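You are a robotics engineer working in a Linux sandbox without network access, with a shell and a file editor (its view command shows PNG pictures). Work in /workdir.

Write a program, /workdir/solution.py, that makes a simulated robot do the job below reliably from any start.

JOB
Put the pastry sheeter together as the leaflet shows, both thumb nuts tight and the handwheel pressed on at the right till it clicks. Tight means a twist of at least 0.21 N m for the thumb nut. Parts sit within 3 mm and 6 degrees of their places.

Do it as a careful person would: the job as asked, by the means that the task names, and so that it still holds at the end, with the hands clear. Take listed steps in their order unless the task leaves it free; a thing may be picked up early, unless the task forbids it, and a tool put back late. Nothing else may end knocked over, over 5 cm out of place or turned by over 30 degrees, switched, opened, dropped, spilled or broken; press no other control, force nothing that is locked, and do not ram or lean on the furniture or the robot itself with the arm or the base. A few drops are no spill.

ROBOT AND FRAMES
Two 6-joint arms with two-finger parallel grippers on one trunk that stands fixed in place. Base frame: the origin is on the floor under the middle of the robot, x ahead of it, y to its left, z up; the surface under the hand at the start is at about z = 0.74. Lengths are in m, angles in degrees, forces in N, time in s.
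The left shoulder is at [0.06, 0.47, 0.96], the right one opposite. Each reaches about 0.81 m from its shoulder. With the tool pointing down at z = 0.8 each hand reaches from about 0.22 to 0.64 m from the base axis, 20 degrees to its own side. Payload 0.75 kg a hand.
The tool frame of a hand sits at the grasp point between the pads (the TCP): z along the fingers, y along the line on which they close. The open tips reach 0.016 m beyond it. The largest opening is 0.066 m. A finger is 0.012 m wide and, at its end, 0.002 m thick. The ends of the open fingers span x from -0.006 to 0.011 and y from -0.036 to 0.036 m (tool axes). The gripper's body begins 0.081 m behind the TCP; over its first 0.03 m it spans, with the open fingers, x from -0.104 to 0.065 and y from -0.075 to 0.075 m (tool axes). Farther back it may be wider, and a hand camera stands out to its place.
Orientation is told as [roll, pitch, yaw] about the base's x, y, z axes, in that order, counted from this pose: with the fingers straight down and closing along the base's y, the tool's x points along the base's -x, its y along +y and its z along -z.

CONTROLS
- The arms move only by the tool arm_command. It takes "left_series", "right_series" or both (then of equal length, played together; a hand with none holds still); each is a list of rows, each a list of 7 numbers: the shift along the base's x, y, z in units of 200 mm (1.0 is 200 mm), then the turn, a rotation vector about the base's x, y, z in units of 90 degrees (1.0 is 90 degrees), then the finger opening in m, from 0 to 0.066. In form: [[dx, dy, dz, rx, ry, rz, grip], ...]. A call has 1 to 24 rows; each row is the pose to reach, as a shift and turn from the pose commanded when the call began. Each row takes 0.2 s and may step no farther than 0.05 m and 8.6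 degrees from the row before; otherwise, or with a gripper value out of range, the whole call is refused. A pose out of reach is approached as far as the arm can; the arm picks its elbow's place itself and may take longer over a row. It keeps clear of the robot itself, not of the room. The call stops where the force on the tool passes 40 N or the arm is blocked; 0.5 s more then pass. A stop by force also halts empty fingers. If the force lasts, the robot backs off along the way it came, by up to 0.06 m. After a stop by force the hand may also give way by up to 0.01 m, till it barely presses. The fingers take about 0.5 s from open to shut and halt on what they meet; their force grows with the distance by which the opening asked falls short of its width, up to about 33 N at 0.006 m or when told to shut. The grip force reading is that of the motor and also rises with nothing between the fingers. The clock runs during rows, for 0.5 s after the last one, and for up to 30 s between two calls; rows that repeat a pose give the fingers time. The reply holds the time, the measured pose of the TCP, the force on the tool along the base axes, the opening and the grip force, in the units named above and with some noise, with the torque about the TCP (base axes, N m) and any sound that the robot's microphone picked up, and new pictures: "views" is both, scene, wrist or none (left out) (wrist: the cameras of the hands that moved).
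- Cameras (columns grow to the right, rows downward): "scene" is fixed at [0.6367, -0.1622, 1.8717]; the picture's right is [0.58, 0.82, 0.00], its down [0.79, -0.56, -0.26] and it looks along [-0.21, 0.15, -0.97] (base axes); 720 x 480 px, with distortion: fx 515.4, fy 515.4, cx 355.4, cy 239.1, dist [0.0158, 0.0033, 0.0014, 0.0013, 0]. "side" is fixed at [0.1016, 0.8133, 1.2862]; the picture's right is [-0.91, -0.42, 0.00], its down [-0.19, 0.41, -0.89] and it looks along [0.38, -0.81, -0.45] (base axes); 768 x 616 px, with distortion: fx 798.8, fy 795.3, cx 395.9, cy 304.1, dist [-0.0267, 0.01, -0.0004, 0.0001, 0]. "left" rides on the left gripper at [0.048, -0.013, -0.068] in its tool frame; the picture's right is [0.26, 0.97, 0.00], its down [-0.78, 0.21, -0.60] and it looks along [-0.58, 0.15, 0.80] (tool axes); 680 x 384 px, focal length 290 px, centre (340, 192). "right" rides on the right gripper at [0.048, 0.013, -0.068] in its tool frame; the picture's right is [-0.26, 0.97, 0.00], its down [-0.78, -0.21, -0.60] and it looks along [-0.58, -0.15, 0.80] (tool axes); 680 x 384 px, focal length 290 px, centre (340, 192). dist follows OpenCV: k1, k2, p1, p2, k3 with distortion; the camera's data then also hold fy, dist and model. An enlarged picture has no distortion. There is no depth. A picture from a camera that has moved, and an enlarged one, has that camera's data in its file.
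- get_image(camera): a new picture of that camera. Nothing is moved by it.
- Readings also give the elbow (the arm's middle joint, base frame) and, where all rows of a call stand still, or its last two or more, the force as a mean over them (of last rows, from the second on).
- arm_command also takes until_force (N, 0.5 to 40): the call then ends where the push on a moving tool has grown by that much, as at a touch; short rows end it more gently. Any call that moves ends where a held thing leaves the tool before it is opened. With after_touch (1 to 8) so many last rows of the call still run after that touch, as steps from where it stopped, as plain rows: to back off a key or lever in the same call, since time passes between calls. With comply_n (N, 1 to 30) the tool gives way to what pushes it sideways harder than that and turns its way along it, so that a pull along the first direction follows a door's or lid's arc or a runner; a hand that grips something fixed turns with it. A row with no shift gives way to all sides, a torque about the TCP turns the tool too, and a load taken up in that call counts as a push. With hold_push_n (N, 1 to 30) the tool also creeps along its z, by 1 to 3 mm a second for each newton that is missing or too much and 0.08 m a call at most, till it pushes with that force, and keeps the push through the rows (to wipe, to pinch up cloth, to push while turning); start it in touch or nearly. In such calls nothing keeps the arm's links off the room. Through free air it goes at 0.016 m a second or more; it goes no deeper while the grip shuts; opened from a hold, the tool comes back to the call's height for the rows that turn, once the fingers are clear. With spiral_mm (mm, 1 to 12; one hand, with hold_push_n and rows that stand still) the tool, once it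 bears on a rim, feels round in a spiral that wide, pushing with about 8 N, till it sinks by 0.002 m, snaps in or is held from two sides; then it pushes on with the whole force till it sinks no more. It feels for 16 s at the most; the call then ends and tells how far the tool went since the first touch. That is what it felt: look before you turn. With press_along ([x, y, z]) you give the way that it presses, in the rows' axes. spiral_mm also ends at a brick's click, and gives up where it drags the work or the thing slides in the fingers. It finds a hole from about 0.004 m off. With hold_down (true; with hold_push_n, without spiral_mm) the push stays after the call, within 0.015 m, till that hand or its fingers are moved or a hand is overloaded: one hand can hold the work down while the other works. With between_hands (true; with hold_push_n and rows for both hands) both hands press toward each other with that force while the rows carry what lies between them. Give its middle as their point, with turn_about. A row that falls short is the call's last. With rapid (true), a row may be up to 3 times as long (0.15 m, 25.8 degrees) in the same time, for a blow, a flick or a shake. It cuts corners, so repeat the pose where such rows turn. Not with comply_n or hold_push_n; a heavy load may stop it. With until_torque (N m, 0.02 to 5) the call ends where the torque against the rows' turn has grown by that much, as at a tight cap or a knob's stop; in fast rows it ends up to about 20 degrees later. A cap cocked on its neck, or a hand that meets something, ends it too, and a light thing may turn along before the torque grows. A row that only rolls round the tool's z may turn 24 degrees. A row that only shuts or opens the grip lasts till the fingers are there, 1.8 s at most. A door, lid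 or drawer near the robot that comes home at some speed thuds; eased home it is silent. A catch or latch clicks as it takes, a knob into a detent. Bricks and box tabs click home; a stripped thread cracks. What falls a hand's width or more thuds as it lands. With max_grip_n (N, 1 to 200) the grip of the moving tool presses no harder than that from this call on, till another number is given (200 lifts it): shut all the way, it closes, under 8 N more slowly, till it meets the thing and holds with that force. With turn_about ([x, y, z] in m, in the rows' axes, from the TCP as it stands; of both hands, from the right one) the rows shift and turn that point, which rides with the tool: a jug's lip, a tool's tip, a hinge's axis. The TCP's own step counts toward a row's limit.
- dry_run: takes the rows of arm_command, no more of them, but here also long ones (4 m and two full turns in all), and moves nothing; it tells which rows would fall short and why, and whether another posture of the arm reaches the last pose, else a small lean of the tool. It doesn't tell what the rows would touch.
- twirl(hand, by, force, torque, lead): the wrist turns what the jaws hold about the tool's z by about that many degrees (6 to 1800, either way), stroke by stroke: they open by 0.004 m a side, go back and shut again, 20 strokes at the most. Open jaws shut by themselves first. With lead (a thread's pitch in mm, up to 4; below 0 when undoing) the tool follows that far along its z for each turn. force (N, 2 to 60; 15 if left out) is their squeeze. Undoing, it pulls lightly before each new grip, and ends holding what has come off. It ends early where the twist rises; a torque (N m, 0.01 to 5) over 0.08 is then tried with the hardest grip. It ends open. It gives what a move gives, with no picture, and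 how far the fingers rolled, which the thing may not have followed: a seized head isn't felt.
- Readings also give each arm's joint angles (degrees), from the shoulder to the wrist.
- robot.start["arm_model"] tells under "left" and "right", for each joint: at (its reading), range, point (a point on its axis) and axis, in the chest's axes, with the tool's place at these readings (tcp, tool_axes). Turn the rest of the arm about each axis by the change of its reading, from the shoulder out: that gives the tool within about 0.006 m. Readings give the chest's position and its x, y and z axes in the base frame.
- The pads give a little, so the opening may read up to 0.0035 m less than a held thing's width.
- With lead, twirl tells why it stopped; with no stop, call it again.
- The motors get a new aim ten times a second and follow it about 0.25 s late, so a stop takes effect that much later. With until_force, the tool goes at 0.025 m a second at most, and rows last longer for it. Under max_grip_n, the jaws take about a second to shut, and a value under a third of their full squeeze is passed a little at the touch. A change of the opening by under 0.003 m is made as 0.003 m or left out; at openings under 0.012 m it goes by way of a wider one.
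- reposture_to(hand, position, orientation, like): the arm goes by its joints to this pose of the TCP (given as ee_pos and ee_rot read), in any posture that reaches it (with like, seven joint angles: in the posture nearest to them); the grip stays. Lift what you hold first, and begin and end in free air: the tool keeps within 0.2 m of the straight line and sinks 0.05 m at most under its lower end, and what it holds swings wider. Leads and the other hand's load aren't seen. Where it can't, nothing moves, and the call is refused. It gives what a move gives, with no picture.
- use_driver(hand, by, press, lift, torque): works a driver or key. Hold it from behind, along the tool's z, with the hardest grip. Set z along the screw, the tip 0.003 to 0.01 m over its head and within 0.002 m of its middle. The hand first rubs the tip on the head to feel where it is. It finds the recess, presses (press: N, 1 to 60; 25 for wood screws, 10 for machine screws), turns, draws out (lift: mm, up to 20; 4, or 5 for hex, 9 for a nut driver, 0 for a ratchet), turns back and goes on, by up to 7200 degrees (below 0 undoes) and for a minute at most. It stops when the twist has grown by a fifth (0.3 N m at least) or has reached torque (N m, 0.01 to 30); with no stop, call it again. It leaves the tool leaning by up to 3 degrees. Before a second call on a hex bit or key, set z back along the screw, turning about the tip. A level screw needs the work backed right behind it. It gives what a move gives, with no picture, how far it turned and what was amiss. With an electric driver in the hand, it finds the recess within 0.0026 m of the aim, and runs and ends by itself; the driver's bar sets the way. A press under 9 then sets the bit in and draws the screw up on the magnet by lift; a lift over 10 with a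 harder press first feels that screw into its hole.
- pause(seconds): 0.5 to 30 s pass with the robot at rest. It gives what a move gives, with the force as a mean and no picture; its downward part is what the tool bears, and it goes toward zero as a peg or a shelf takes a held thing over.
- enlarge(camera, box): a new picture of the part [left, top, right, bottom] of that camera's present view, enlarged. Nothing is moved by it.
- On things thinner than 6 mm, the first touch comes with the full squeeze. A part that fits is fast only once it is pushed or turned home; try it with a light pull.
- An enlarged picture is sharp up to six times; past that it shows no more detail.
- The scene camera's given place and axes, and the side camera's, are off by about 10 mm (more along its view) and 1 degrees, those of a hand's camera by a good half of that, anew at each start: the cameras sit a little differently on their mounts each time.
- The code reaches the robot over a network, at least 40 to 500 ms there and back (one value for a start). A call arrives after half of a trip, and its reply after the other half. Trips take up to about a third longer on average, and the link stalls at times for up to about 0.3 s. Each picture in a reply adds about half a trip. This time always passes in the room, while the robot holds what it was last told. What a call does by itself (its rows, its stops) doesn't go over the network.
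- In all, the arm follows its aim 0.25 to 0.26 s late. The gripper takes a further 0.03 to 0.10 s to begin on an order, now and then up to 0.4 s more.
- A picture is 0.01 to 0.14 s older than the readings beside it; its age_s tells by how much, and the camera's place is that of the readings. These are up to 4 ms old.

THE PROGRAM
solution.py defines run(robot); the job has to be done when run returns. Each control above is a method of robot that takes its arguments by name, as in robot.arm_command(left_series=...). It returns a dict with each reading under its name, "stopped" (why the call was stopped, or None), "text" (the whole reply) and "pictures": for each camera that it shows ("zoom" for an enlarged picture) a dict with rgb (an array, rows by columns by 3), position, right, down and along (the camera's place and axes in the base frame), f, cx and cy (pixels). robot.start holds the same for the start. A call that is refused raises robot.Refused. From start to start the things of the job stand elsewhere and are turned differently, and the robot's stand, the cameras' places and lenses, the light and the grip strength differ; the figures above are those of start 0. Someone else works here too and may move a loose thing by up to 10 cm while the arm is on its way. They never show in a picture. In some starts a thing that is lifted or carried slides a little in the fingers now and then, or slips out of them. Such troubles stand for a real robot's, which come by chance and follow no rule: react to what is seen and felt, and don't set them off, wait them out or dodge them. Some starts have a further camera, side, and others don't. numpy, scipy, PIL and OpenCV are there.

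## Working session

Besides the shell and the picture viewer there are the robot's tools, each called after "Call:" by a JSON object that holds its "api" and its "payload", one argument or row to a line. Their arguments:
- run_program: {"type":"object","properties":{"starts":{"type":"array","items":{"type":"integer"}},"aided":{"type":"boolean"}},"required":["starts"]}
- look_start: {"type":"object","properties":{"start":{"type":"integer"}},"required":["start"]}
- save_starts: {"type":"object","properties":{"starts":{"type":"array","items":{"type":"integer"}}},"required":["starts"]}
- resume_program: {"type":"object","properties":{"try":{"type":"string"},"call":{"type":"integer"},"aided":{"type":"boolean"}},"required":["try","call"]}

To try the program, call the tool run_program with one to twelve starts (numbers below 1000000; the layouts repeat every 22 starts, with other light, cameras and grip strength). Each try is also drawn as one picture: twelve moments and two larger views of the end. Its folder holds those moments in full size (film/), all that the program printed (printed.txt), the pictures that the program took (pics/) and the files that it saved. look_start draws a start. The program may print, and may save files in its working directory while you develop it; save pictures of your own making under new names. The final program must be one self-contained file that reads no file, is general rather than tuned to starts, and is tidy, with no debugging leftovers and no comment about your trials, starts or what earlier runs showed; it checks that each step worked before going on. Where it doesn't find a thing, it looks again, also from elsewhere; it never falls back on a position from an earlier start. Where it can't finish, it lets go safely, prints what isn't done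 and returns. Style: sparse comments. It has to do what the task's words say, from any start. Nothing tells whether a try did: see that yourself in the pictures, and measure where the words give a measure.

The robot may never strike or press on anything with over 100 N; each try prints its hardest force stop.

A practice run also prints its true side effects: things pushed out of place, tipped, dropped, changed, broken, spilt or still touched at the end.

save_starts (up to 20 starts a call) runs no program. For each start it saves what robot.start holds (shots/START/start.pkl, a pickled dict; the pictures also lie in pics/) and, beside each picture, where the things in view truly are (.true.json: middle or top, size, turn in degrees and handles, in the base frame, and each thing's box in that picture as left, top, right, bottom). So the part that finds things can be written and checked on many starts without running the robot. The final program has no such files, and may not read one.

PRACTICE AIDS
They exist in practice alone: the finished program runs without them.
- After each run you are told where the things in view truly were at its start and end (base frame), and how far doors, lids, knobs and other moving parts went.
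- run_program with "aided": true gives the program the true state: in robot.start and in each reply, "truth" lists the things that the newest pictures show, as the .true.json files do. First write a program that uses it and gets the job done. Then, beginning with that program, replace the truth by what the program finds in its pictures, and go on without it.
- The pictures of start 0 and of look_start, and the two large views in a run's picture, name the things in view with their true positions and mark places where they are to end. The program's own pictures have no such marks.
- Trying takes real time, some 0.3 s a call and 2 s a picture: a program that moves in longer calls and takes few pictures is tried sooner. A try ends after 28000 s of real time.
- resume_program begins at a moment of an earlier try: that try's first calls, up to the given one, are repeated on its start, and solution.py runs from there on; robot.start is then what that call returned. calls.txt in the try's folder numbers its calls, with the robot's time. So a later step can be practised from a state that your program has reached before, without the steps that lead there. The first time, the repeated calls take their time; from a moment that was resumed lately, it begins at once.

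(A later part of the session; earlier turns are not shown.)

```bash
cd /workdir; cat src/70_find.py src/80_cell.py
```

```text
# ---------------------------------------------------------------- finding things

MAT_TOP = 0.755


def plan_view(shot, view, xs, ys, z):
    """The picture as a map of the level z, with rows along xs, and which of its cells are in view."""
    grid = np.stack(np.broadcast_arrays(xs[:, None], ys[None], z), -1)
    C = apply(inv(shot.T), grid)
    uv = view.project(C).astype(np.float32)
    return cv2.remap(view.rgb, uv, None, cv2.INTER_LINEAR).astype(np.float32), view.contains(uv) & (C[..., 2] > 0)


def find_mat(shot):
    """The world's pose in the frame of shot, whose z is the base's, from the blue of the mat."""
    cell = 5 * MM
    xs, ys = np.arange(-0.1, 1.1, cell), np.arange(-0.9, 0.9, cell)
    image, seen = plan_view(shot, shot.views[0], xs, ys, MAT_TOP)
    bright = image.min(2)
    white = np.median(image[seen & (bright >= np.percentile(bright[seen], 80))], axis=0)
    r, g, b = ((image + 8) / white).transpose(2, 0, 1)
    blue = (b > 1.3 * r) & (b > 1.08 * g) & (b > 0.25)
    votes = (seen * (blue - 0.6 * (~blue & (b > 0.55)) - 0.1 * ~blue)).astype(np.float32)
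    size = tuple(round((high - low) * MM / cell) | 1 for low, high in (MAT_Y, MAT_X))
    best = 0, None
    for angle in np.arange(-60, 61):
        M = cv2.getRotationMatrix2D((len(ys) / 2, len(xs) / 2), angle, 1)
        level = cv2.warpAffine(votes, M, votes.shape[::-1], flags=cv2.WARP_INVERSE_MAP | cv2.INTER_LINEAR)
        _, share, _, (j, i) = cv2.minMaxLoc(cv2.blur(level, size, borderType=cv2.BORDER_CONSTANT))
        if share > best[0]:
            y, x = M @ [j, i, 1] * cell + [ys[0], xs[0]]
            best = share, pose([x, y, MAT_TOP], turn(Z * angle * DEG)) @ at(-np.mean(MAT_X), 0, 0)
    return best[1] if best[0] > 0.1 else None


def locate_scene(shot, others=()):
    """Settles a fixed camera whose pose is off by a little, mostly by a turn about itself."""
    prior = hinged(shot.T, np.zeros(3), stiffness([6 * MM, 6 * MM, 12 * MM], 1.0 * DEG, shot.T[:3, :3]))
    return search(shot, [shot], [FRAME, MAT], others, prior, 5 * MM, 1500)


def beyond_mat(point):
    """How far a point lies outside the mat, and the way out over that edge."""
    gaps = np.r_[MAT_X[0] * MM - point[0], point[0] - MAT_X[1] * MM, MAT_Y[0] * MM - point[1], point[1] - MAT_Y[1] * MM]
    return gaps.max(), (-X, X, -Y, Y)[gaps.argmax()]


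def settle(kind, T):
    """How a part that is level with the mat at T may come to lie: on it, off it or over its edge."""
    centre, corners = apply(T, kind.shape.centre), apply(T, kind.shape.vertices)
    gap, out = beyond_mat(centre)
    feet = (corners[corners[:, 2] < 1.5 * MM] - centre) @ out + gap
    poses = [T] if gap < 7 * MM else []
    if gap > -5 * MM and feet.min() < 0 and feet.max() > 17 * MM:
        tip = np.cross(Z, out) * np.arcsin(-BENCH / feet.max())
        poses.append(moved(T, np.r_[0, 0, 0, tip], (centre - gap * out) * [1, 1, 0]))
    if gap > -3 * MM and feet.min() > -14 * MM or not poses:
        poses.append(moved(T, BENCH * Z))
    return poses


def resting(part, shift, angle, rise=1.0 * MM):
    """What is known of the pose of a part that lies somewhere about here."""
    level = np.abs(part.T[2, :3]).max() > np.cos(3 * DEG) or part.kind.holder is not None
    rise, lean = (rise, 1.0 * DEG) if level else (4 * MM, 8 * DEG)
    return stiffness([shift, shift, rise], [lean, lean, angle])


def colours(rgb, white):
    """Which pixels could belong to the mat, and which to parts of each colour."""
    r, g, b = np.moveaxis((rgb.astype(np.float32) + 6) / (white + 6), -1, 0)
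    warmth, value = np.log(r / b), np.maximum(np.maximum(r, g), b)
    green = g > 1.12 * np.maximum(r, b)
    mat = (warmth < -0.24) & ~green
    grey = ~mat & ~green & (warmth < 0.25)
    return {'mat': mat, 'green': green, 'warm': ~mat & ~green & ~grey, 'steel': grey,
            'black': grey & (value < 0.6), 'glare': grey & (value > 0.7)}


def whiteness(shot):
    """The colour of the bench and the sheeter's pale frame in this shot."""
    image, seen = plan_view(shot, shot.views[0], np.arange(-0.22, 0.3, 0.005), np.arange(-0.6, 0.6, 0.005), BENCH)
    pixels = image[seen]
    if len(pixels) < 50:
        return np.full(3, 200.0)
    grey = pixels[np.ptp(pixels, axis=1) < 0.22 * pixels.max(1) + 1]
    if len(grey) < 50:
        return np.full(3, 200.0)
    return np.maximum(np.median(grey[grey.min(1) >= np.percentile(grey.min(1), 70)], axis=0), 110)


def silhouette(size, project, bodies):
    mask = np.zeros(size, np.uint8)
    for body in bodies:
        for corners in body.shape.corners:
            uv = np.clip(project(apply(body.T, corners)), -3000, 3000)
            cv2.fillConvexPoly(mask, cv2.convexHull(np.round(uv).astype(np.int32)), 1)
    return mask


def tint(shot, part, others):
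    """The share of the part's outline in the shot that has its colour, less that of a rim around it."""
    back = inv(shot.T)
    centre = apply(back, part.centre)
    view = max(shot.views, key=lambda v: v.f * v.contains(v.project(centre)))
    step = max(int(0.5 * MM * view.f / max(centre[2], 0.02)), 1)
    rgb = cv2.blur(view.rgb, (3, 3))[::step, ::step]

    def mask(bodies):
        return silhouette(rgb.shape[:2], lambda P: view.project(apply(back, P)) / step, bodies)

    front = [b for b in list(others) + shot.covers() if b is not part and norm(b.centre - part.centre) < 0.3
             and apply(back, apply(b.T, b.shape.vertices))[:, 2].min() > 0]
    own, free = mask([part]), mask(front) == 0
    width = 2 * max(int(3 * MM * view.f / max(centre[2], 0.02) / step), 2) + 1
    rim = cv2.dilate(own, np.ones((width, width), np.uint8)) > cv2.dilate(own, np.ones((3, 3), np.uint8))
    inside, around = rgb[(own > 0) & free], rgb[rim & free]
    if min(len(inside), len(around)) < 10:
        return 0.7
    classes = colours(inside, whiteness(shot))
    like = classes[part.kind.colour]
    if part.kind.colour == 'warm' and beyond_mat(part.centre)[0] < 0:
        like = like | classes['glare']
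    if part.kind.colour == 'black':
        like = classes['steel'] & ~classes['glare']
    shaded = inside.max(1) < 0.6 * np.percentile(around.max(1), 75)
    share = min((like | shaded).mean(), 3 * like.mean() + (part.kind.colour in ('black', 'steel')))
    if part.kind.colour != 'steel' and like.any():
        usual = np.median(inside[like], axis=0) + 8
        ratio = np.log((around + 8.0) / usual)
        share -= ((np.abs(ratio.mean(1)) < 0.3) & (np.ptp(ratio, axis=1) < 0.14)).mean()
    return np.clip(1.2 * share, 0, 1)


def guesses(shot, kind, place, radius, count):
    """The count poses for each way of lying, within radius of place, that best match the edges."""
    back, eye = inv(shot.T), shot.T[:3, 3]
    centre = apply(back, place)
    view = max(shot.views, key=lambda v: v.f * v.contains(v.project(centre)))
    one = Shot(shot.T, [view], shot.riders)
    grain = max(1.0 * MM if kind.small else 1.8 * MM, radius / 50)
    k = int(np.clip(np.round(np.log2(grain * view.f / max(centre[2], 0.02))), 0, 4))
    span = int(np.clip(radius * view.f / max(centre[2], 0.02) / 2 ** k, 2, 70))
    maps = np.pad(view.closeness(k), ((0, 0), (span, span), (span, span)), constant_values=0.15)
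    windows = np.lib.stride_tricks.sliding_window_view(maps, (2 * span + 1,) * 2, (1, 2))
    chosen = []
    for rest in kind.rests:
        found = []
        for heading in kind.headings(rest, 24 if kind.small else 72):
            T = settle(kind, pose(place * [1, 1, 0]) @ heading)[0]
            P, t = one.visible(view, Body(kind.shape, T), (), 2 ** k * (2.5 if kind.small else 4))
            if len(P) < 12:
                continue
            uv = view.project(apply(back, P))
            tangent = view.project(apply(back, P + 1e-4 * t)) - uv
            b = np.round(np.arctan2(-tangent[:, 0], tangent[:, 1]) * 8 / np.pi).astype(int) % 8
            u, v = (uv / 2 ** k + 1.5).astype(int).T
            _, top, _, peak = cv2.minMaxLoc(windows[b, v, u].mean(0))
            middle = apply(T, kind.shape.centre)
            ray = shot.T[:3, :3] @ view.rays(view.project(apply(back, middle)) + (np.array(peak) - span) * 2 ** k)
            found.append(((top - 0.2) * len(P) ** 0.3, heading, ray / min(ray[2], -0.05)))
        taken = []
        for rate, heading, ray in sorted(found, key=lambda f: -f[0]):
            if len(taken) < count and all(kind.likeness(heading, other)[1] > 17 * DEG for other in taken):
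                taken.append(heading)
                height = apply(heading, kind.shape.centre)[2] - eye[2]
                for T in settle(kind, pose((eye + ray * height) * [1, 1, 0]) @ heading):
                    chosen.append((rate, moved(T, ray * [1, 1, 0] * (apply(T, kind.shape.centre)[2] - eye[2] - height))))
    return [T for rate, T in chosen if rate > 0.55 * max(c[0] for c in chosen)]


def appraise(shot, part, located, others, trust=0.0):
    """The merit of a fitted part, from 0 to 1, and its rank among rival explanations.

    The colour of a part that is expected there counts at least trust."""
    merit = 0 if clashes(part, others) else located.score * max(tint(shot, part, others), trust)
    usual = 1 if part.T[2, 2] > 0.8 or part.kind.holder is not None else 0.95 if part.kind.small else 0.75
    floating = beyond_mat(part.centre)[0] > 2.5 * MM and apply(part.T, part.shape.vertices)[:, 2].min() > -6 * MM
    return merit, merit * located.count ** 0.15 * usual * (0.88 if floating else 1)


def identify(shot, kind, place, radius, others, trust=0.0):
    """The best explanation of the shot by a part of this kind near place: rank, merit and part."""
    best = 0, 0, None
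    for T in guesses(shot, kind, place, radius, 3 if kind.small else 2):
        part = Part(kind, T)
        near = [b for b in others if norm(b.centre - part.centre) < b.shape.radius + 0.2]
        prior = resting(part, 2 * MM, (6 if kind.small else 2.5) * DEG)
        merit, rank = appraise(shot, part, search(part, [shot], [part], near, prior, 0.8 * MM, 600, 1, 4), near, trust)
        if rank > best[0]:
            best = rank, merit, part
    return best


def clashes(part, others):
    points = apply(part.T, part.kind.skin[::3])
    return any((other.distance(points) < -1 * MM).mean() > 0.04 for other in others
               if other is not part and other is not HOLDERS
               and norm(other.centre - part.centre) < other.shape.radius + part.shape.radius)


def patches(shot, kind, known):
    """Places where the shot shows the kind's colour and nothing known, the likeliest first."""
    cell, level = 2 * MM, 8 * MM
    xs, ys = np.arange(-0.24, 0.28, cell), np.arange(-0.68, 0.68, cell)
    image, seen = plan_view(shot, shot.views[0], xs, ys, level)
    eye = shot.T[:3, 3]

    def project(P):
        P = eye + (P - eye) * (level - eye[2]) / np.minimum(P[:, 2:] - eye[2], -0.01)
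        return (P[:, 1::-1] - [ys[0], xs[0]]) / cell

    hidden = cv2.dilate(silhouette(seen.shape, project, known + shot.covers()), np.ones((3, 3), np.uint8))
    hidden[np.ix_(xs > 0.19, (ys > -0.3) & (ys < 0.22))] = 1
    on_mat = cv2.erode(silhouette(seen.shape, project, [MAT]), np.ones((7, 7), np.uint8)) > 0
    classes = colours(image, whiteness(shot))
    like = {'steel': classes['steel'] & on_mat, 'warm': classes['warm'] | classes['glare'] & on_mat}
    like = (like.get(kind.colour, classes[kind.colour]) & seen & (hidden == 0)).astype(np.float32)
    if kind.small:
        response = cv2.blur(like, (11, 11)) - 1.3 * cv2.blur(like, (35, 35))
    else:
        response = cv2.GaussianBlur(like, (0, 0), 11) - 0.3 * cv2.blur(like, (101, 101))
    response[xs < -0.228] = 0
    while True:
        _, top, _, (j, i) = cv2.minMaxLoc(response)
        if top < 0.15:
            return
        yield np.array([xs[i], ys[j], level]), top
        cv2.circle(response, (j, i), 12 if kind.small else 28, 0, -1)


# ---------------------------------------------------------------- the workplace

def around(place, extent):
    return place + np.array(list(itertools.product((-extent, extent), (-extent, extent), (-0.015, 0.02))))


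class Workplace:
    """The two arms and what is known of the things on the bench."""

    def __init__(self, robot):
        self.robot, self.kinds, self.parts = robot, make_kinds(), []
        self.seats = make_seats(self.kinds)
        self.scene, self.trunk, self.arms = None, None, []

    def set_up(self):
        for name in ('scene', 'side', 'left', 'right'):
            picture = self.robot.start['pictures'].get(name)
            world = picture and find_mat(Shot(camera_pose(picture), [View(picture)]))
            if world is not None:
                break
        else:
            raise Trouble('the mat is not in sight')
        self.scene = inv(world) @ camera_pose(self.robot.start['pictures']['scene'])
        self.trunk = Body(TRUNK, inv(world), 'trunk')
        self.arms = [Arm(self.robot, side, inv(world)) for side in ('left', 'right')]
        for arm in self.arms:
            arm.synchronise()
        for arm in self.arms:
            self.calibrate(arm)
            self.trunk.T = arm.model.base
            self.park(arm)

    def fixtures(self):
        return [FRAME, HOLDERS] + [p for p in self.parts if p.seat]

    def bodies(self, *without):
        return [b for b in [FRAME, HOLDERS] + self.parts if b not in without]

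    def terrain(self, *without):
        return Terrain(self.bodies(*without) + [MAT, LEAFLET, self.trunk])

    def park(self, arm):
        if not arm.parked:
            arm.travel(arm.PARKED, self.terrain())

    def take_turn(self, arm):
        for other in self.arms:
            if other is not arm:
                self.park(other)

    def viewpoints(self, arm, target, distances, floor, count=1500):
        """Readings at which the hand's camera looks at target past the fingers, well above the level floor."""
        rng = np.random.default_rng(len(arm.model.sightings))
        sight = Rotation.from_euler('zyz', rng.uniform([-180, 0, -180], [180, 58, 180], (count, 3)), True).as_matrix()
        seen_at = np.column_stack([rng.uniform(-0.35, 0.35, count), rng.uniform(-0.38, -0.22, count), np.ones(count)])
        cameras = np.tile(np.eye(4), (count, 1, 1))
        cameras[:, :3, :3] = sight @ DOWN @ Rotation.from_rotvec(np.cross(unit(seen_at), Z)).as_matrix()
        cameras[:, :3, 3] = target + sight[:, :, 2] * rng.uniform(*distances, (count, 1))
        tools = cameras @ inv(arm.model.mount)
        arm.fix = np.eye(4)
        q, cost = arm.postures(tools)
        terrain, found = self.terrain(), []
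        for i in np.argsort(cost)[:min(np.isfinite(cost).sum(), 120)]:
            points = arm.outline(tools[i], WIDE)[::4]
            if points[:, 2].min() > floor and terrain.headroom(points)[-1] > 0.025:
                found.append((q[i], cost[i], cameras[i]))
        return found

    def calibrate(self, arm):
        """Looks at the sheeter's frame from many postures, each time from the least known."""
        landmarks, middle = [FRAME, MAT], 0.07 * Z
        corners = np.array(list(itertools.product((-0.1, 0.1), (-0.11, 0.11), (0, 0.15))))
        for _ in range(14):
            known = len(arm.model.sightings)
            if known >= 7:
                return
            views = self.viewpoints(arm, middle, (0.24, 0.42), 0.24 if known < 2 else 0.19)
            if not views:
                break
            if known < 2:
                views.sort(key=lambda v: v[1] + norm(v[0] - arm.q))
                q = next(v[0] for v in views if norm(v[0] - arm.q) > 0.3)
            else:
                q = max(views, key=lambda v: np.linalg.slogdet(arm.model.doubt(v[0]))[1] - 0.3 * v[1])[0]
            self.take_turn(arm)
            arm.travel(q, self.terrain())
            arm.sight(arm.shoot(*[corners] * (known > 1)), landmarks, [FRAME], fresh=known < 4)
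        if len(arm.model.sightings) < 4:
            raise Trouble(f'the {arm.side} hand does not see the sheeter')

    def missing(self, kind):
        return sum(s.kind is kind for s in self.seats) - sum(p.kind is kind for p in self.parts)

    def overview(self):
        """A shot of the whole bench from the fixed camera, with the arms out of the way."""
        self.take_turn(None)
        shot = Shot(self.scene, [View(self.robot.get_image(camera='scene')['pictures']['scene'])])
        locate_scene(shot, self.bodies())
        shot.views += close_up(self.robot, 'scene', shot, apply(FRAME.T, FRAME.shape.vertices))
        located = fit(shot, [shot], [FRAME, MAT], self.bodies(), 3 * MM, stiffness(0.02, 1 * DEG))
        log(f'overview {located.score:.2f}') #DBG
        keep('overview', shot, [FRAME, MAT], self.bodies()) #DBG
        self.scene = shot.T
        return shot

    def closer(self, shot, camera, points):
        return Shot(shot.T, shot.views[:1] + close_up(self.robot, camera, shot, points), shot.riders)

    def examine(self, shot, camera, kinds, place, radius, without=None):
        """Takes a closer picture of a place and names the part there, or returns None."""
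        closer = self.closer(shot, camera, around(place, max(kind.shape.radius for kind in kinds) + radius))
        found = [identify(closer, kind, place, radius, self.bodies(without)) for kind in kinds]
        _, merit, part = max(found, key=lambda f: f[0])
        keep('examine', closer, [part] if part else [], self.bodies(without)) #DBG
        log(f' examine {camera}', (place / MM).round(), [(k.name, round(float(f[1]), 2)) for k, f in zip(kinds, found)], part and tell(part.T)) #DBG
        return part if merit > 0.5 else None

    def hunt(self, shot, camera, kinds):
        """Adds the missing parts of these kinds that the shot shows."""
        for kind in sorted(kinds, key=lambda k: (k.holder is None, -k.shape.radius)):
            if self.missing(kind) and kind.holder is not None:
                part = Part(kind, kind.holder.copy())
                if self.confirm(self.closer(shot, camera, apply(part.T, part.shape.vertices)), part, 3 * MM) > 0.4:
                    self.parts.append(part)
            tried = []
            while self.missing(kind) and len(tried) < 5:
                places = (p for p, _ in patches(shot, kind, self.bodies())
                          if all(norm(p - t) > kind.shape.radius * 0.6 for t in tried))
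                place = next(places, None)
                if place is None:
                    break
                tried.append(place)
                alike = [k for k in self.kinds.values() if self.missing(k) and k.small and k.colour == kind.colour]
                part = self.examine(shot, camera, alike if kind.small else [kind], place, 0.016 if kind.small else 0.05)
                if part:
                    self.parts.append(part)

    def confirm(self, shot, part, reach):
        """Fits a part that should be about where it was, and returns the merit of that."""
        others = self.bodies(part)
        located = fit(part, [shot], [part], others, reach, resting(part, reach, 4 * DEG), gap=4)
        merit = located.score * tint(shot, part, others)
        log(f' confirm {part.name} {located.score:.2f} {merit:.2f} n {located.count}', tell(part.T)) #DBG
        keep('confirm', shot, [part], others) #DBG
        return merit
```

```bash
cd /workdir; cat src/85_plan.py src/88_handling.py
```

```text
# ---------------------------------------------------------------- choosing grasps

HOVER, REGRASP = 0.045, 7.0
CRAMPED = [np.inf, 5, 1.2, 0.2, 0]


def backed_off(tools):
    """Tool poses drawn back from a grasp, half along the fingers and half upwards."""
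    tools = np.array(tools)
    tools[..., :3, 3] += HOVER * unit(Z - tools[..., :3, 2])
    return tools


def room(terrain, T, width):
    """How cramped the open hand is at T and on its way there, and the opening that suits."""
    out = backed_off(T)[:3, 3] - T[:3, 3]
    best = np.inf, 0
    for spare, penalty in ((13 * MM, 0), (6 * MM, 0.7)):
        opening = min(width + spare, WIDE)
        if best[0] > penalty:
            hand = apply(T, hand_points(opening))
            level = terrain.clearance(np.vstack([hand, hand[::2] + 0.25 * out, hand[1::2] + 0.6 * out]))
            if level and terrain.clearance(hand[::2] + out) > 2:
                best = min(best, (CRAMPED[level] + penalty, opening))
    return best


class Station:
    """A pose of a part, and what it costs each arm to hold it there by each grasp.

    The costs leave out the obstacles until refine has been called."""

    def __init__(self, T, turns, grasps, arms, seat=None, askew=0.8):
        self.grasps, self.arms, self.seat, self.exact = grasps, arms, seat, False
        poses = T @ turns
        tools = poses[:, None] @ np.array([g.T for g in grasps])
        twin, self.index = np.nonzero((tools[..., 2, 2] < -0.25) & (np.abs(tools[..., 2, 1]) < askew))
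        tools = tools[twin, self.index]
        floor = 0 if T[2, 3] > 0 and beyond_mat(T[:3, 3])[0] < -0.05 else BENCH
        above = (tools[:, 2, :3] @ HAND_CORNERS.T).min(1) + tools[:, 2, 3] > floor
        self.poses, self.tools, self.index = poses[twin[above]], tools[above], self.index[above]
        stops = [self.tools, backed_off(self.tools)]
        if seat:
            stops[1] = pose(-seat.way * (seat.gates[0] + 0.02)) @ self.tools
        self.strain = np.full((len(arms), len(self.tools)), np.inf)
        if len(self.tools):
            lean = (np.arccos(np.clip(-self.tools[:, 2, 2], -1, 1)) / (45 * DEG)) ** 2
            for i, arm in enumerate(arms):
                self.strain[i] = arm.postures(np.vstack(stops))[1].reshape(len(stops), -1).max(0)
            self.strain = self.strain * (1 if seat else 0.6) + 0.4 * lean + (seat.awkwardness(self.poses) if seat else 0)
        self.openings, self.releases = np.zeros((2, len(self.tools)))
        self._tabulate()

    def _tabulate(self):
        self.costs = np.full((len(self.arms), len(self.grasps)), np.inf)
        for costs, strain in zip(self.costs, self.strain):
            np.minimum.at(costs, self.index, strain)

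    def refine(self, terrain, failures=()):
        for arm, tool in failures:
            alike = np.abs(np.einsum('nij,ij->nj', self.tools[:, :3, 1:3], tool[:3, 1:3])).min(1)
            self.strain[self.arms.index(arm)] += 3 * alike ** 12
        rises = np.unique(np.array([0.1, 0.5, 1]) * self.seat.drop) if self.seat else [0]
        for k in np.flatnonzero(np.isfinite(self.strain).any(0)):
            best = np.inf
            for rise in rises:
                if best > 100 * rise:
                    T = moved(self.tools[k], -self.seat.way * rise) if rise else self.tools[k]
                    cost, opening = room(terrain, T, self.grasps[self.index[k]].width)
                    if cost + 100 * rise < best:
                        best, self.openings[k], self.releases[k] = cost + 100 * rise, opening, rise
            for strain, arm in zip(self.strain, self.arms):
                strain[k] += best if terrain.clearance(arm.forearm(self.tools[k])) == 4 else np.inf
        self.exact = True
        self._tabulate()
        return self

    def hold(self, arm, grasp):
        k = np.where(self.index == grasp, self.strain[arm], np.inf).argmin()
        return Hold(self.poses[k], self.tools[k], self.openings[k], self.releases[k], self.seat)


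class Hold:
    """Where a part is taken or left, how wide the fingers open there, and how early they let go."""

    def __init__(self, T, tool, opening, release, seat):
        self.T, self.tool, self.opening, self.release, self.seat = T, tool, opening, release, seat


class Move:
    def __init__(self, arm, grasp, start, end, cost):
        self.arm, self.grasp, self.start, self.end, self.cost = arm, grasp, start, end, cost


def set_down_poses(place, part):
    """Poses in which the part can be left on free stretches of the mat, where both arms get near."""
    kind, cell = part.kind, 5
    free = Terrain(place.bodies(part) + [LEAFLET]).heights[1, ::cell, ::cell] < 0
    spare = cv2.distanceTransform(free.astype(np.uint8), cv2.DIST_L2, 5) * cell * MM
    xy = (np.mgrid[:free.shape[0], :free.shape[1]].transpose(1, 2, 0) * cell + CORNER) * MM
    inside = np.minimum(xy - np.array([MAT_X[0], MAT_Y[0]]) * MM, np.array([MAT_X[1], MAT_Y[1]]) * MM - xy).min(-1)
    spare[inside < (0.006 if kind.small else -0.02)] = 0
    far = np.array([norm(xy - arm.shoulder[:2], axis=-1) for arm in place.arms])
    rests = kind.rests[:3] if kind.small else kind.rests[:1] if part.T[2, 2] > 0.5 else kind.rests[::2]
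    for heading in [h for rest in rests for h in kind.headings(rest, 12)]:
        foot = np.zeros((61, 61), np.uint8)
        foot[tuple(np.round(apply(heading, kind.skin)[:, :2] / (cell * MM)).astype(int).T + 30)] = 1
        gap = np.minimum(cv2.erode(spare, foot), 0.045)
        vacant = (gap > 0.009) & (inside > 0.02)
        for rating, count, apart in ((far.max(0) - 2 * gap, 7, 0.035), (np.abs(far - 0.5).min(0) - 3 * gap, 4, 0.12)):
            for _ in range(count):
                if vacant.any():
                    spot = xy[vacant][rating[vacant].argmin()]
                    vacant &= norm(xy - spot, axis=-1) > apart
                    yield pose([*spot, 0]) @ heading


def nearest_spot(place, arm):
    """Where the arm most easily leaves its load on the mat."""
    part, terrain = arm.load, place.terrain()
    grasps = [Grasp(inv(part.T), arm.width, 0)]
    spots = [Station(T, part.kind.twins, grasps, [arm], askew=0.3).refine(terrain) for T in set_down_poses(place, part)]
    spots = [s for s in spots if np.isfinite(s.costs[0, 0])]
    if not spots:
        raise Trouble(f'there is no room to leave the {part.name}')
    return min(spots, key=lambda s: s.costs[0, 0]).hold(0, 0)


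def plan(place, part, seat, holder=None):
    """The next move that brings the part towards its seat, by way of the mat if need be.

    With a holder the part is in that arm's hand already."""
    kind, arms, terrain = part.kind, place.arms, place.terrain(part)
    grasps = kind.grasps + ([Grasp(inv(holder.load.T), holder.width, 0)] if holder else [])
    grip = np.array([g.cost for g in grasps])
    goal = Station(seat.T, seat.turns, grasps, arms, seat).refine(terrain)
    if holder:
        start, first = None, np.full(goal.costs.shape, np.inf)
        first[arms.index(holder), -1] = 0
    else:
        start = Station(part.T, kind.twins, grasps, arms).refine(terrain, part.failures)
        first = start.costs + grip
    spots = []
    if (first + goal.costs).min() > first.min() + (grip + goal.costs).min() + REGRASP and np.isfinite(first).any():
        spots = [Station(T, kind.twins, grasps, arms, askew=0.2) for T in set_down_poses(place, part)]
    while True:
        tables = np.array([s.costs for s in spots] + [np.full(first.shape, np.inf)])
        to_go, lying = [goal.costs], []
        for _ in range(3):
            lying.append((tables + grip + to_go[-1]).min((1, 2)) + REGRASP)
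            to_go.append(np.minimum(to_go[-1], (tables + lying[-1][:, None, None]).min(0)))
        total = first + to_go[-1]
        if np.isinf(total.min()):
            raise Trouble(f'no grasp takes the {kind.name} to its place')
        arm, grasp = held = np.unravel_index(total.argmin(), total.shape)
        route = []
        for k in (2, 1, 0):
            if to_go[k + 1][held] < to_go[k][held]:
                spot = (tables[:, held[0], held[1]] + lying[k]).argmin()
                route.append(spots[spot])
                held = np.unravel_index((tables[spot] + grip + to_go[k]).argmin(), total.shape)
        if all(s.exact for s in route):
            move = Move(arms[arm], grasps[grasp], start and start.hold(arm, grasp), (route + [goal])[0].hold(arm, grasp), total.min())
            log(f' plan {seat.label}: {move.arm.side} g{grasp} w{move.grasp.width/MM:.0f} cost {move.cost:.1f} via {len(route)}', #DBG
                'tilt', [round(np.degrees(np.arccos(-(h.T @ move.grasp.T)[2, 2]))) for h in (move.start, move.end) if h], #DBG
                f'open {move.end.opening/MM:.0f} rel {move.end.release/MM:.0f}', tell(move.end.T) if route else '') #DBG
            return move
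        for spot in route:
            if not spot.exact:
                spot.refine(terrain)


def pressing_pose(place, wheel):
    """The arm and its tool pose that set the shut fingertips on the middle of the wheel most stiffly."""
    angles = np.array(list(itertools.product(range(-45, 46, 15), range(35, 81, 5), range(0, 360, 15))))
    tools = np.tile(np.eye(4), (len(angles), 1, 1))
    tools[:, :3, :3] = Rotation.from_euler('ZXZ', angles, True).as_matrix() @ DOWN
    tools[:, :3, 3] = apply(wheel.T, -8 * MM * Y) - tools[:, :3, :3] @ TIP
    terrain, hand, best = place.terrain(wheel), hand_points(0), (np.inf, None, None)
    for arm in place.arms:
        arm.fix = np.eye(4)
        costs = np.maximum(*(arm.postures(pose(y * Y) @ tools)[1] for y in (-0.05, 0.01))) + 4 * (1 - tools[:, 1, 2] ** 2)
        for k in np.argsort(costs):
            if costs[k] >= best[0]:
                break
            points = apply(tools[k], hand[hand[:, 2] < 8 * MM])
            level = min(terrain.clearance(points), (wheel.distance(points).min() > MARGINS).sum())
            if terrain.clearance(arm.forearm(tools[k])) == 4 and costs[k] + CRAMPED[level] < best[0]:
                best = costs[k] + CRAMPED[level], arm, tools[k]
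                log(' pressing', arm.side, angles[k], f'{costs[k]:.1f} level {level}') #DBG
    if best[1] is None:
        raise Trouble('no hand can press on the handwheel')
    return best[1:]


def widest_stroke(place, nut, seat):
    """The arm and its tool poses that turn a seated nut farthest clockwise, leaning least."""
    terrain, best = place.terrain(nut), (-np.inf, None, None)
    for arm, tilt in itertools.product(place.arms, range(-60, 66, 5)):
        arm.fix = np.eye(4)
        grasp = at(0, 0, 12.5, turn(Y * tilt * DEG) @ DOWN) @ at(-3, 0, -10)
        tools = np.array([seat.T @ inv(spin) @ grasp for spin in spins(Z, 48)] * 2)
        q, cost = arm.postures(tools)
        cost = np.maximum(cost, arm.postures(pose(0.03 * Z) @ tools)[1])
        for k in np.flatnonzero(cost[:48] < 4):
            if terrain.clearance(apply(tools[k], hand_points(0.042))) < 2 or terrain.clearance(arm.forearm(tools[k])) < 4:
                cost[k::48] = np.inf
        for first, count in itertools.product(range(48), range(8, 12)):
            run = slice(first, first + count)
            pace = np.abs(np.diff(q[run], axis=0)).max() / (7.5 * DEG)
            if cost[run].max() < 4 and pace < 2.5:
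                rating = 4 * np.log(count) - cost[run].max() - pace - (tilt / 40) ** 2 - (tilt < 0)
                best = max(best, (rating, arm, tools[run]), key=lambda b: b[0])
    if best[1] is None:
        raise Trouble(f'no hand can turn the {seat.label}')
    log(f' stroke {best[1].side} {best[0]:.1f} n {len(best[2])} tilt', round(np.degrees(np.arccos(-best[2][0][2, 2]))), 'cam up', best[2][0][2, 0] > 0) #DBG
    return best[1:]


# ---------------------------------------------------------------- taking and leaving parts

class Handling(Workplace):

    def loose(self, kind):
        return [p for p in self.parts if p.kind is kind and not p.seat]

    def find(self, *kinds):
        """Looks for the missing parts of these kinds, first from the fixed camera and then from the hands."""
        self.hunt(self.overview(), 'scene', self.kinds.values())
        for x, y in itertools.product((-0.14, 0.07), (0.36, 0.12, -0.12, -0.36)):
            if not any(map(self.missing, kinds)):
                break
            arm = self.look_at(np.array([x, y, 0]), (0.28, 0.4), lambda camera: -2 * camera[2, 2])
            if arm:
                self.hunt(arm.shoot(), arm.side, self.kinds.values())

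    def look_at(self, place, distances, rating):
        """Brings a free hand's camera to bear on a place from the pose that rates best. Returns that arm."""
        views = [(rating(camera) - 0.3 * cost - 0.3 * arm.parked, arm, q) for arm in self.arms if not arm.load
                 for q, cost, camera in self.viewpoints(arm, place, distances, 0.05)]
        if not views:
            return None
        _, arm, q = max(views, key=lambda v: v[0])
        self.take_turn(arm)
        arm.travel(q, self.terrain(), WIDE)
        return arm

    def recheck(self, arm, part):
        """Looks at a loose part from close by, and finds it again if it has moved a little."""
        kind, place = part.kind, part.centre
        shot = arm.shoot(around(place, min(kind.shape.radius, 0.06) + 0.006))
        others = self.bodies(part)
        located = search(part, [shot], [part], others, resting(part, 3 * MM, 3 * DEG, 2 * MM), 0.8 * MM, 800, 2, 4)
        merit, rank = appraise(shot, part, located, others, 0.75)
        log(f' recheck {part.name} {located.score:.2f} {merit:.2f} n {located.count}', tell(part.T), 'by', (part.centre - place) / MM) #DBG
        if merit < 0.6 or kind.small and place[2] < 0.03:
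            other = identify(shot, kind, place, 0.016 if kind.small else 0.04, others, 0.7)
            log(f'   identify {other[1]:.2f} rank {other[0]:.2f} vs {rank:.2f}', other[2] and tell(other[2].T)) #DBG
            if other[0] > 1.03 * rank:
                merit, part.T = other[1], other[2].T
        keep('recheck', shot, [part], others) #DBG
        if merit < 0.42:
            self.parts.remove(part)
            raise Trouble(f'the {kind.name} is no longer where it was')

    def approach(self, part, seat):
        """Brings a hand near the part, with a plan that suits the part's true pose."""
        move = plan(self, part, seat)
        for _ in range(4):
            self.take_turn(move.arm)
            part.failures.append((move.arm, move.start.T @ move.grasp.T))
            move.arm.go(backed_off(move.start.T @ move.grasp.T), self.terrain(), move.start.opening)
            part.failures.pop()
            self.recheck(move.arm, part)
            T, angle = part.kind.likeness(part.T, move.start.T)
            shift = norm(offset(T @ move.grasp.T, move.start.T @ move.grasp.T)[:3])
            if angle < 12 * DEG and shift < 8 * MM:
                cramped, move.start.opening = room(self.terrain(part), T @ move.grasp.T, move.grasp.width)
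                if cramped < 3 or shift < 2 * MM and np.isfinite(cramped):
                    move.start.T = T
                    return move
            move = plan(self, part, seat)
        raise Trouble(f'the {part.name} keeps eluding the hand')

    def pick(self, part, move):
        arm, T = move.arm, move.start.T @ move.grasp.T
        part.failures.append((arm, T))
        arm.line(moved(T, 0.7 * offset(backed_off(T), T)), moved(T, 1.0 * MM * Z), grip=move.start.opening)
        miss = arm.reach(T, 2.2 * MM, 4)
        log(f' at grasp', offset(arm.tool, T) / UNITS) #DBG
        if miss < 3.5 * MM:
            arm.set_grip(0)
        log(f' shut {arm.opening/MM:.1f} of {move.grasp.width/MM:.1f} force', arm.reply[arm.side + '_gripper_force'], offset(arm.tool, T) / UNITS) #DBG
        if miss >= 3.5 * MM or not arm.spans(move.grasp.width):
            arm.set_grip(max(move.start.opening, min(arm.opening + 6 * MM, WIDE)))
            arm.line(backed_off(T))
            raise Trouble(f'the fingers missed the {part.name}')
        self.parts.remove(part)
        load = inv(arm.tool) @ move.start.T
        load[1, 3] -= (inv(arm.tool) @ T)[1, 3]
        arm.take(Part(part.kind, load), move.grasp.width)
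        lifted = arm.above(moved(arm.tool, 0.04 * Z), self.terrain(), 1)
        arm.line(lifted, free=False)
        self.feel(arm, arm.shoot(arm.load_box()))

    def fetch(self, seat):
        """Picks up a part for the seat, first one that lies askew in it. Returns the arm that holds it."""
        if self.missing(seat.kind):
            self.find(seat.kind)
        if not self.loose(seat.kind):
            raise Trouble(f'no {seat.kind.name} is in sight')
        part = min(self.loose(seat.kind), key=lambda p: (norm(p.centre[:2] - seat.T[:2, 3]) > 0.04, p.tries // 2, -p.centre[1]))
        part.tries += 1
        move = self.approach(part, seat)
        self.pick(part, move)
        return move.arm

    def feel(self, arm, shot, settled=False):
        """Finds how the part sits between the fingers. Returns how far it has shifted."""
        if arm.opening < 0.8 * MM:
            raise Trouble(f'the {arm.load.name} has slipped out')
        tool = shot.T @ inv(arm.model.mount)
        part, bare = Part(arm.load.kind, tool @ arm.load.T), Shot(shot.T, shot.views, shot.riders[:1])
        start, best = part.T, None
        for scale in (0.4, 1, 4, 8)[not settled:]:
            part.T = start
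            spread = stiffness(np.array([2.5, 0.7 / scale, 2.5]) * MM * min(scale, 4),
                               np.array([2, 5 * scale, 2]) * DEG, tool[:3, :3])
            prior = hinged(part.T, apply(tool, 0.01 * Z), spread)
            located = search(part, [bare], [part], self.bodies(), prior, 0.7 * MM * scale ** 0.5, int(600 * scale ** 0.8), 2, 4)
            if best is None or located.score > best.score + 0.05:
                best = located
            if best.score > max(0.6, arm.load.score - 0.12):
                break
        part.T = best.T
        log(f' feel {best.score:.2f} n {best.count} scale {scale}', offset(inv(tool) @ best.T, arm.load.T) / UNITS, 'sd', np.sqrt(np.diag(np.linalg.inv(best.information))) / UNITS) #DBG
        keep('feel', bare, [part], self.bodies()) #DBG
        if best.score < 0.3:
            raise Trouble(f'the {part.name} cannot be made out in the hand')
        arm.load.T, arm.load.score = inv(tool) @ best.T, best.score
        shot.riders = arm.riders()
        return norm(apply(best.T @ inv(start) @ tool, -0.07 * Z) - apply(tool, -0.07 * Z))

    def feel_steady(self, arm, shot):
        if self.feel(arm, shot, True) > 7 * MM:
            raise Trouble(f'the {arm.load.name} has shifted in the fingers')

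    def let_go(self, arm, opening):
        """Opens the fingers and draws the hand back. Returns the part."""
        part = Part(arm.load.kind, arm.tool @ arm.load.T)
        here = arm.tool
        arm.line(here, free=False)
        arm.set_grip(opening)
        arm.take(None, 0)
        self.parts.append(part)
        arm.line(backed_off(here), free=False)
        return part

    def set_down(self, arm, hold):
        terrain = self.terrain()
        arm.go(arm.above(moved(hold.T @ inv(arm.load.T), 0.025 * Z), terrain), terrain)
        self.feel_steady(arm, arm.shoot(arm.load_box()))
        T = hold.T @ inv(arm.load.T)
        arm.reach(moved(T, 6 * MM * Z), 1.5 * MM, 2)
        arm.line(moved(T, -4 * MM * Z), pace=0.004, free=False)
        log(' set down', offset(arm.tool, T) / UNITS) #DBG
        part = self.let_go(arm, hold.opening)
        part.T = pose(part.T[:3, 3] * [1, 1, 0] + hold.T[2, 3] * Z, hold.T[:3, :3])

    def recover(self):
        """Draws the hands up into free air after trouble, and sees what they still hold."""
        for arm in self.arms:
            arm.adrift = True
            if arm.load and not arm.spans(arm.width):
                arm.set_grip(0)
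                if arm.opening < 0.8 * MM:
                    arm.take(None, 0)
                arm.width = arm.opening + 0.8 * MM
            if not arm.load and arm.opening > arm.grip + 4 * MM:
                arm.set_grip(arm.opening + 8 * MM)
            if not arm.parked:
                clear = arm.above(arm.tool, self.terrain(), 2)
                if clear[2, 3] > arm.tool[2, 3]:
                    arm.line(clear, free=False)
            if arm.load:
                self.feel(arm, arm.shoot(arm.load_box()), True)

    def stand_back(self):
        """Sets down whatever is still held and parks both arms."""
        for attempt in range(4):
            try:
                if attempt:
                    self.recover()
                for arm in self.arms:
                    if arm.load:
                        self.set_down(arm, nearest_spot(self, arm))
                return self.take_turn(None)
            except (Trouble, self.robot.Refused) as trouble:
                print(f'While standing back: {trouble}.')
```

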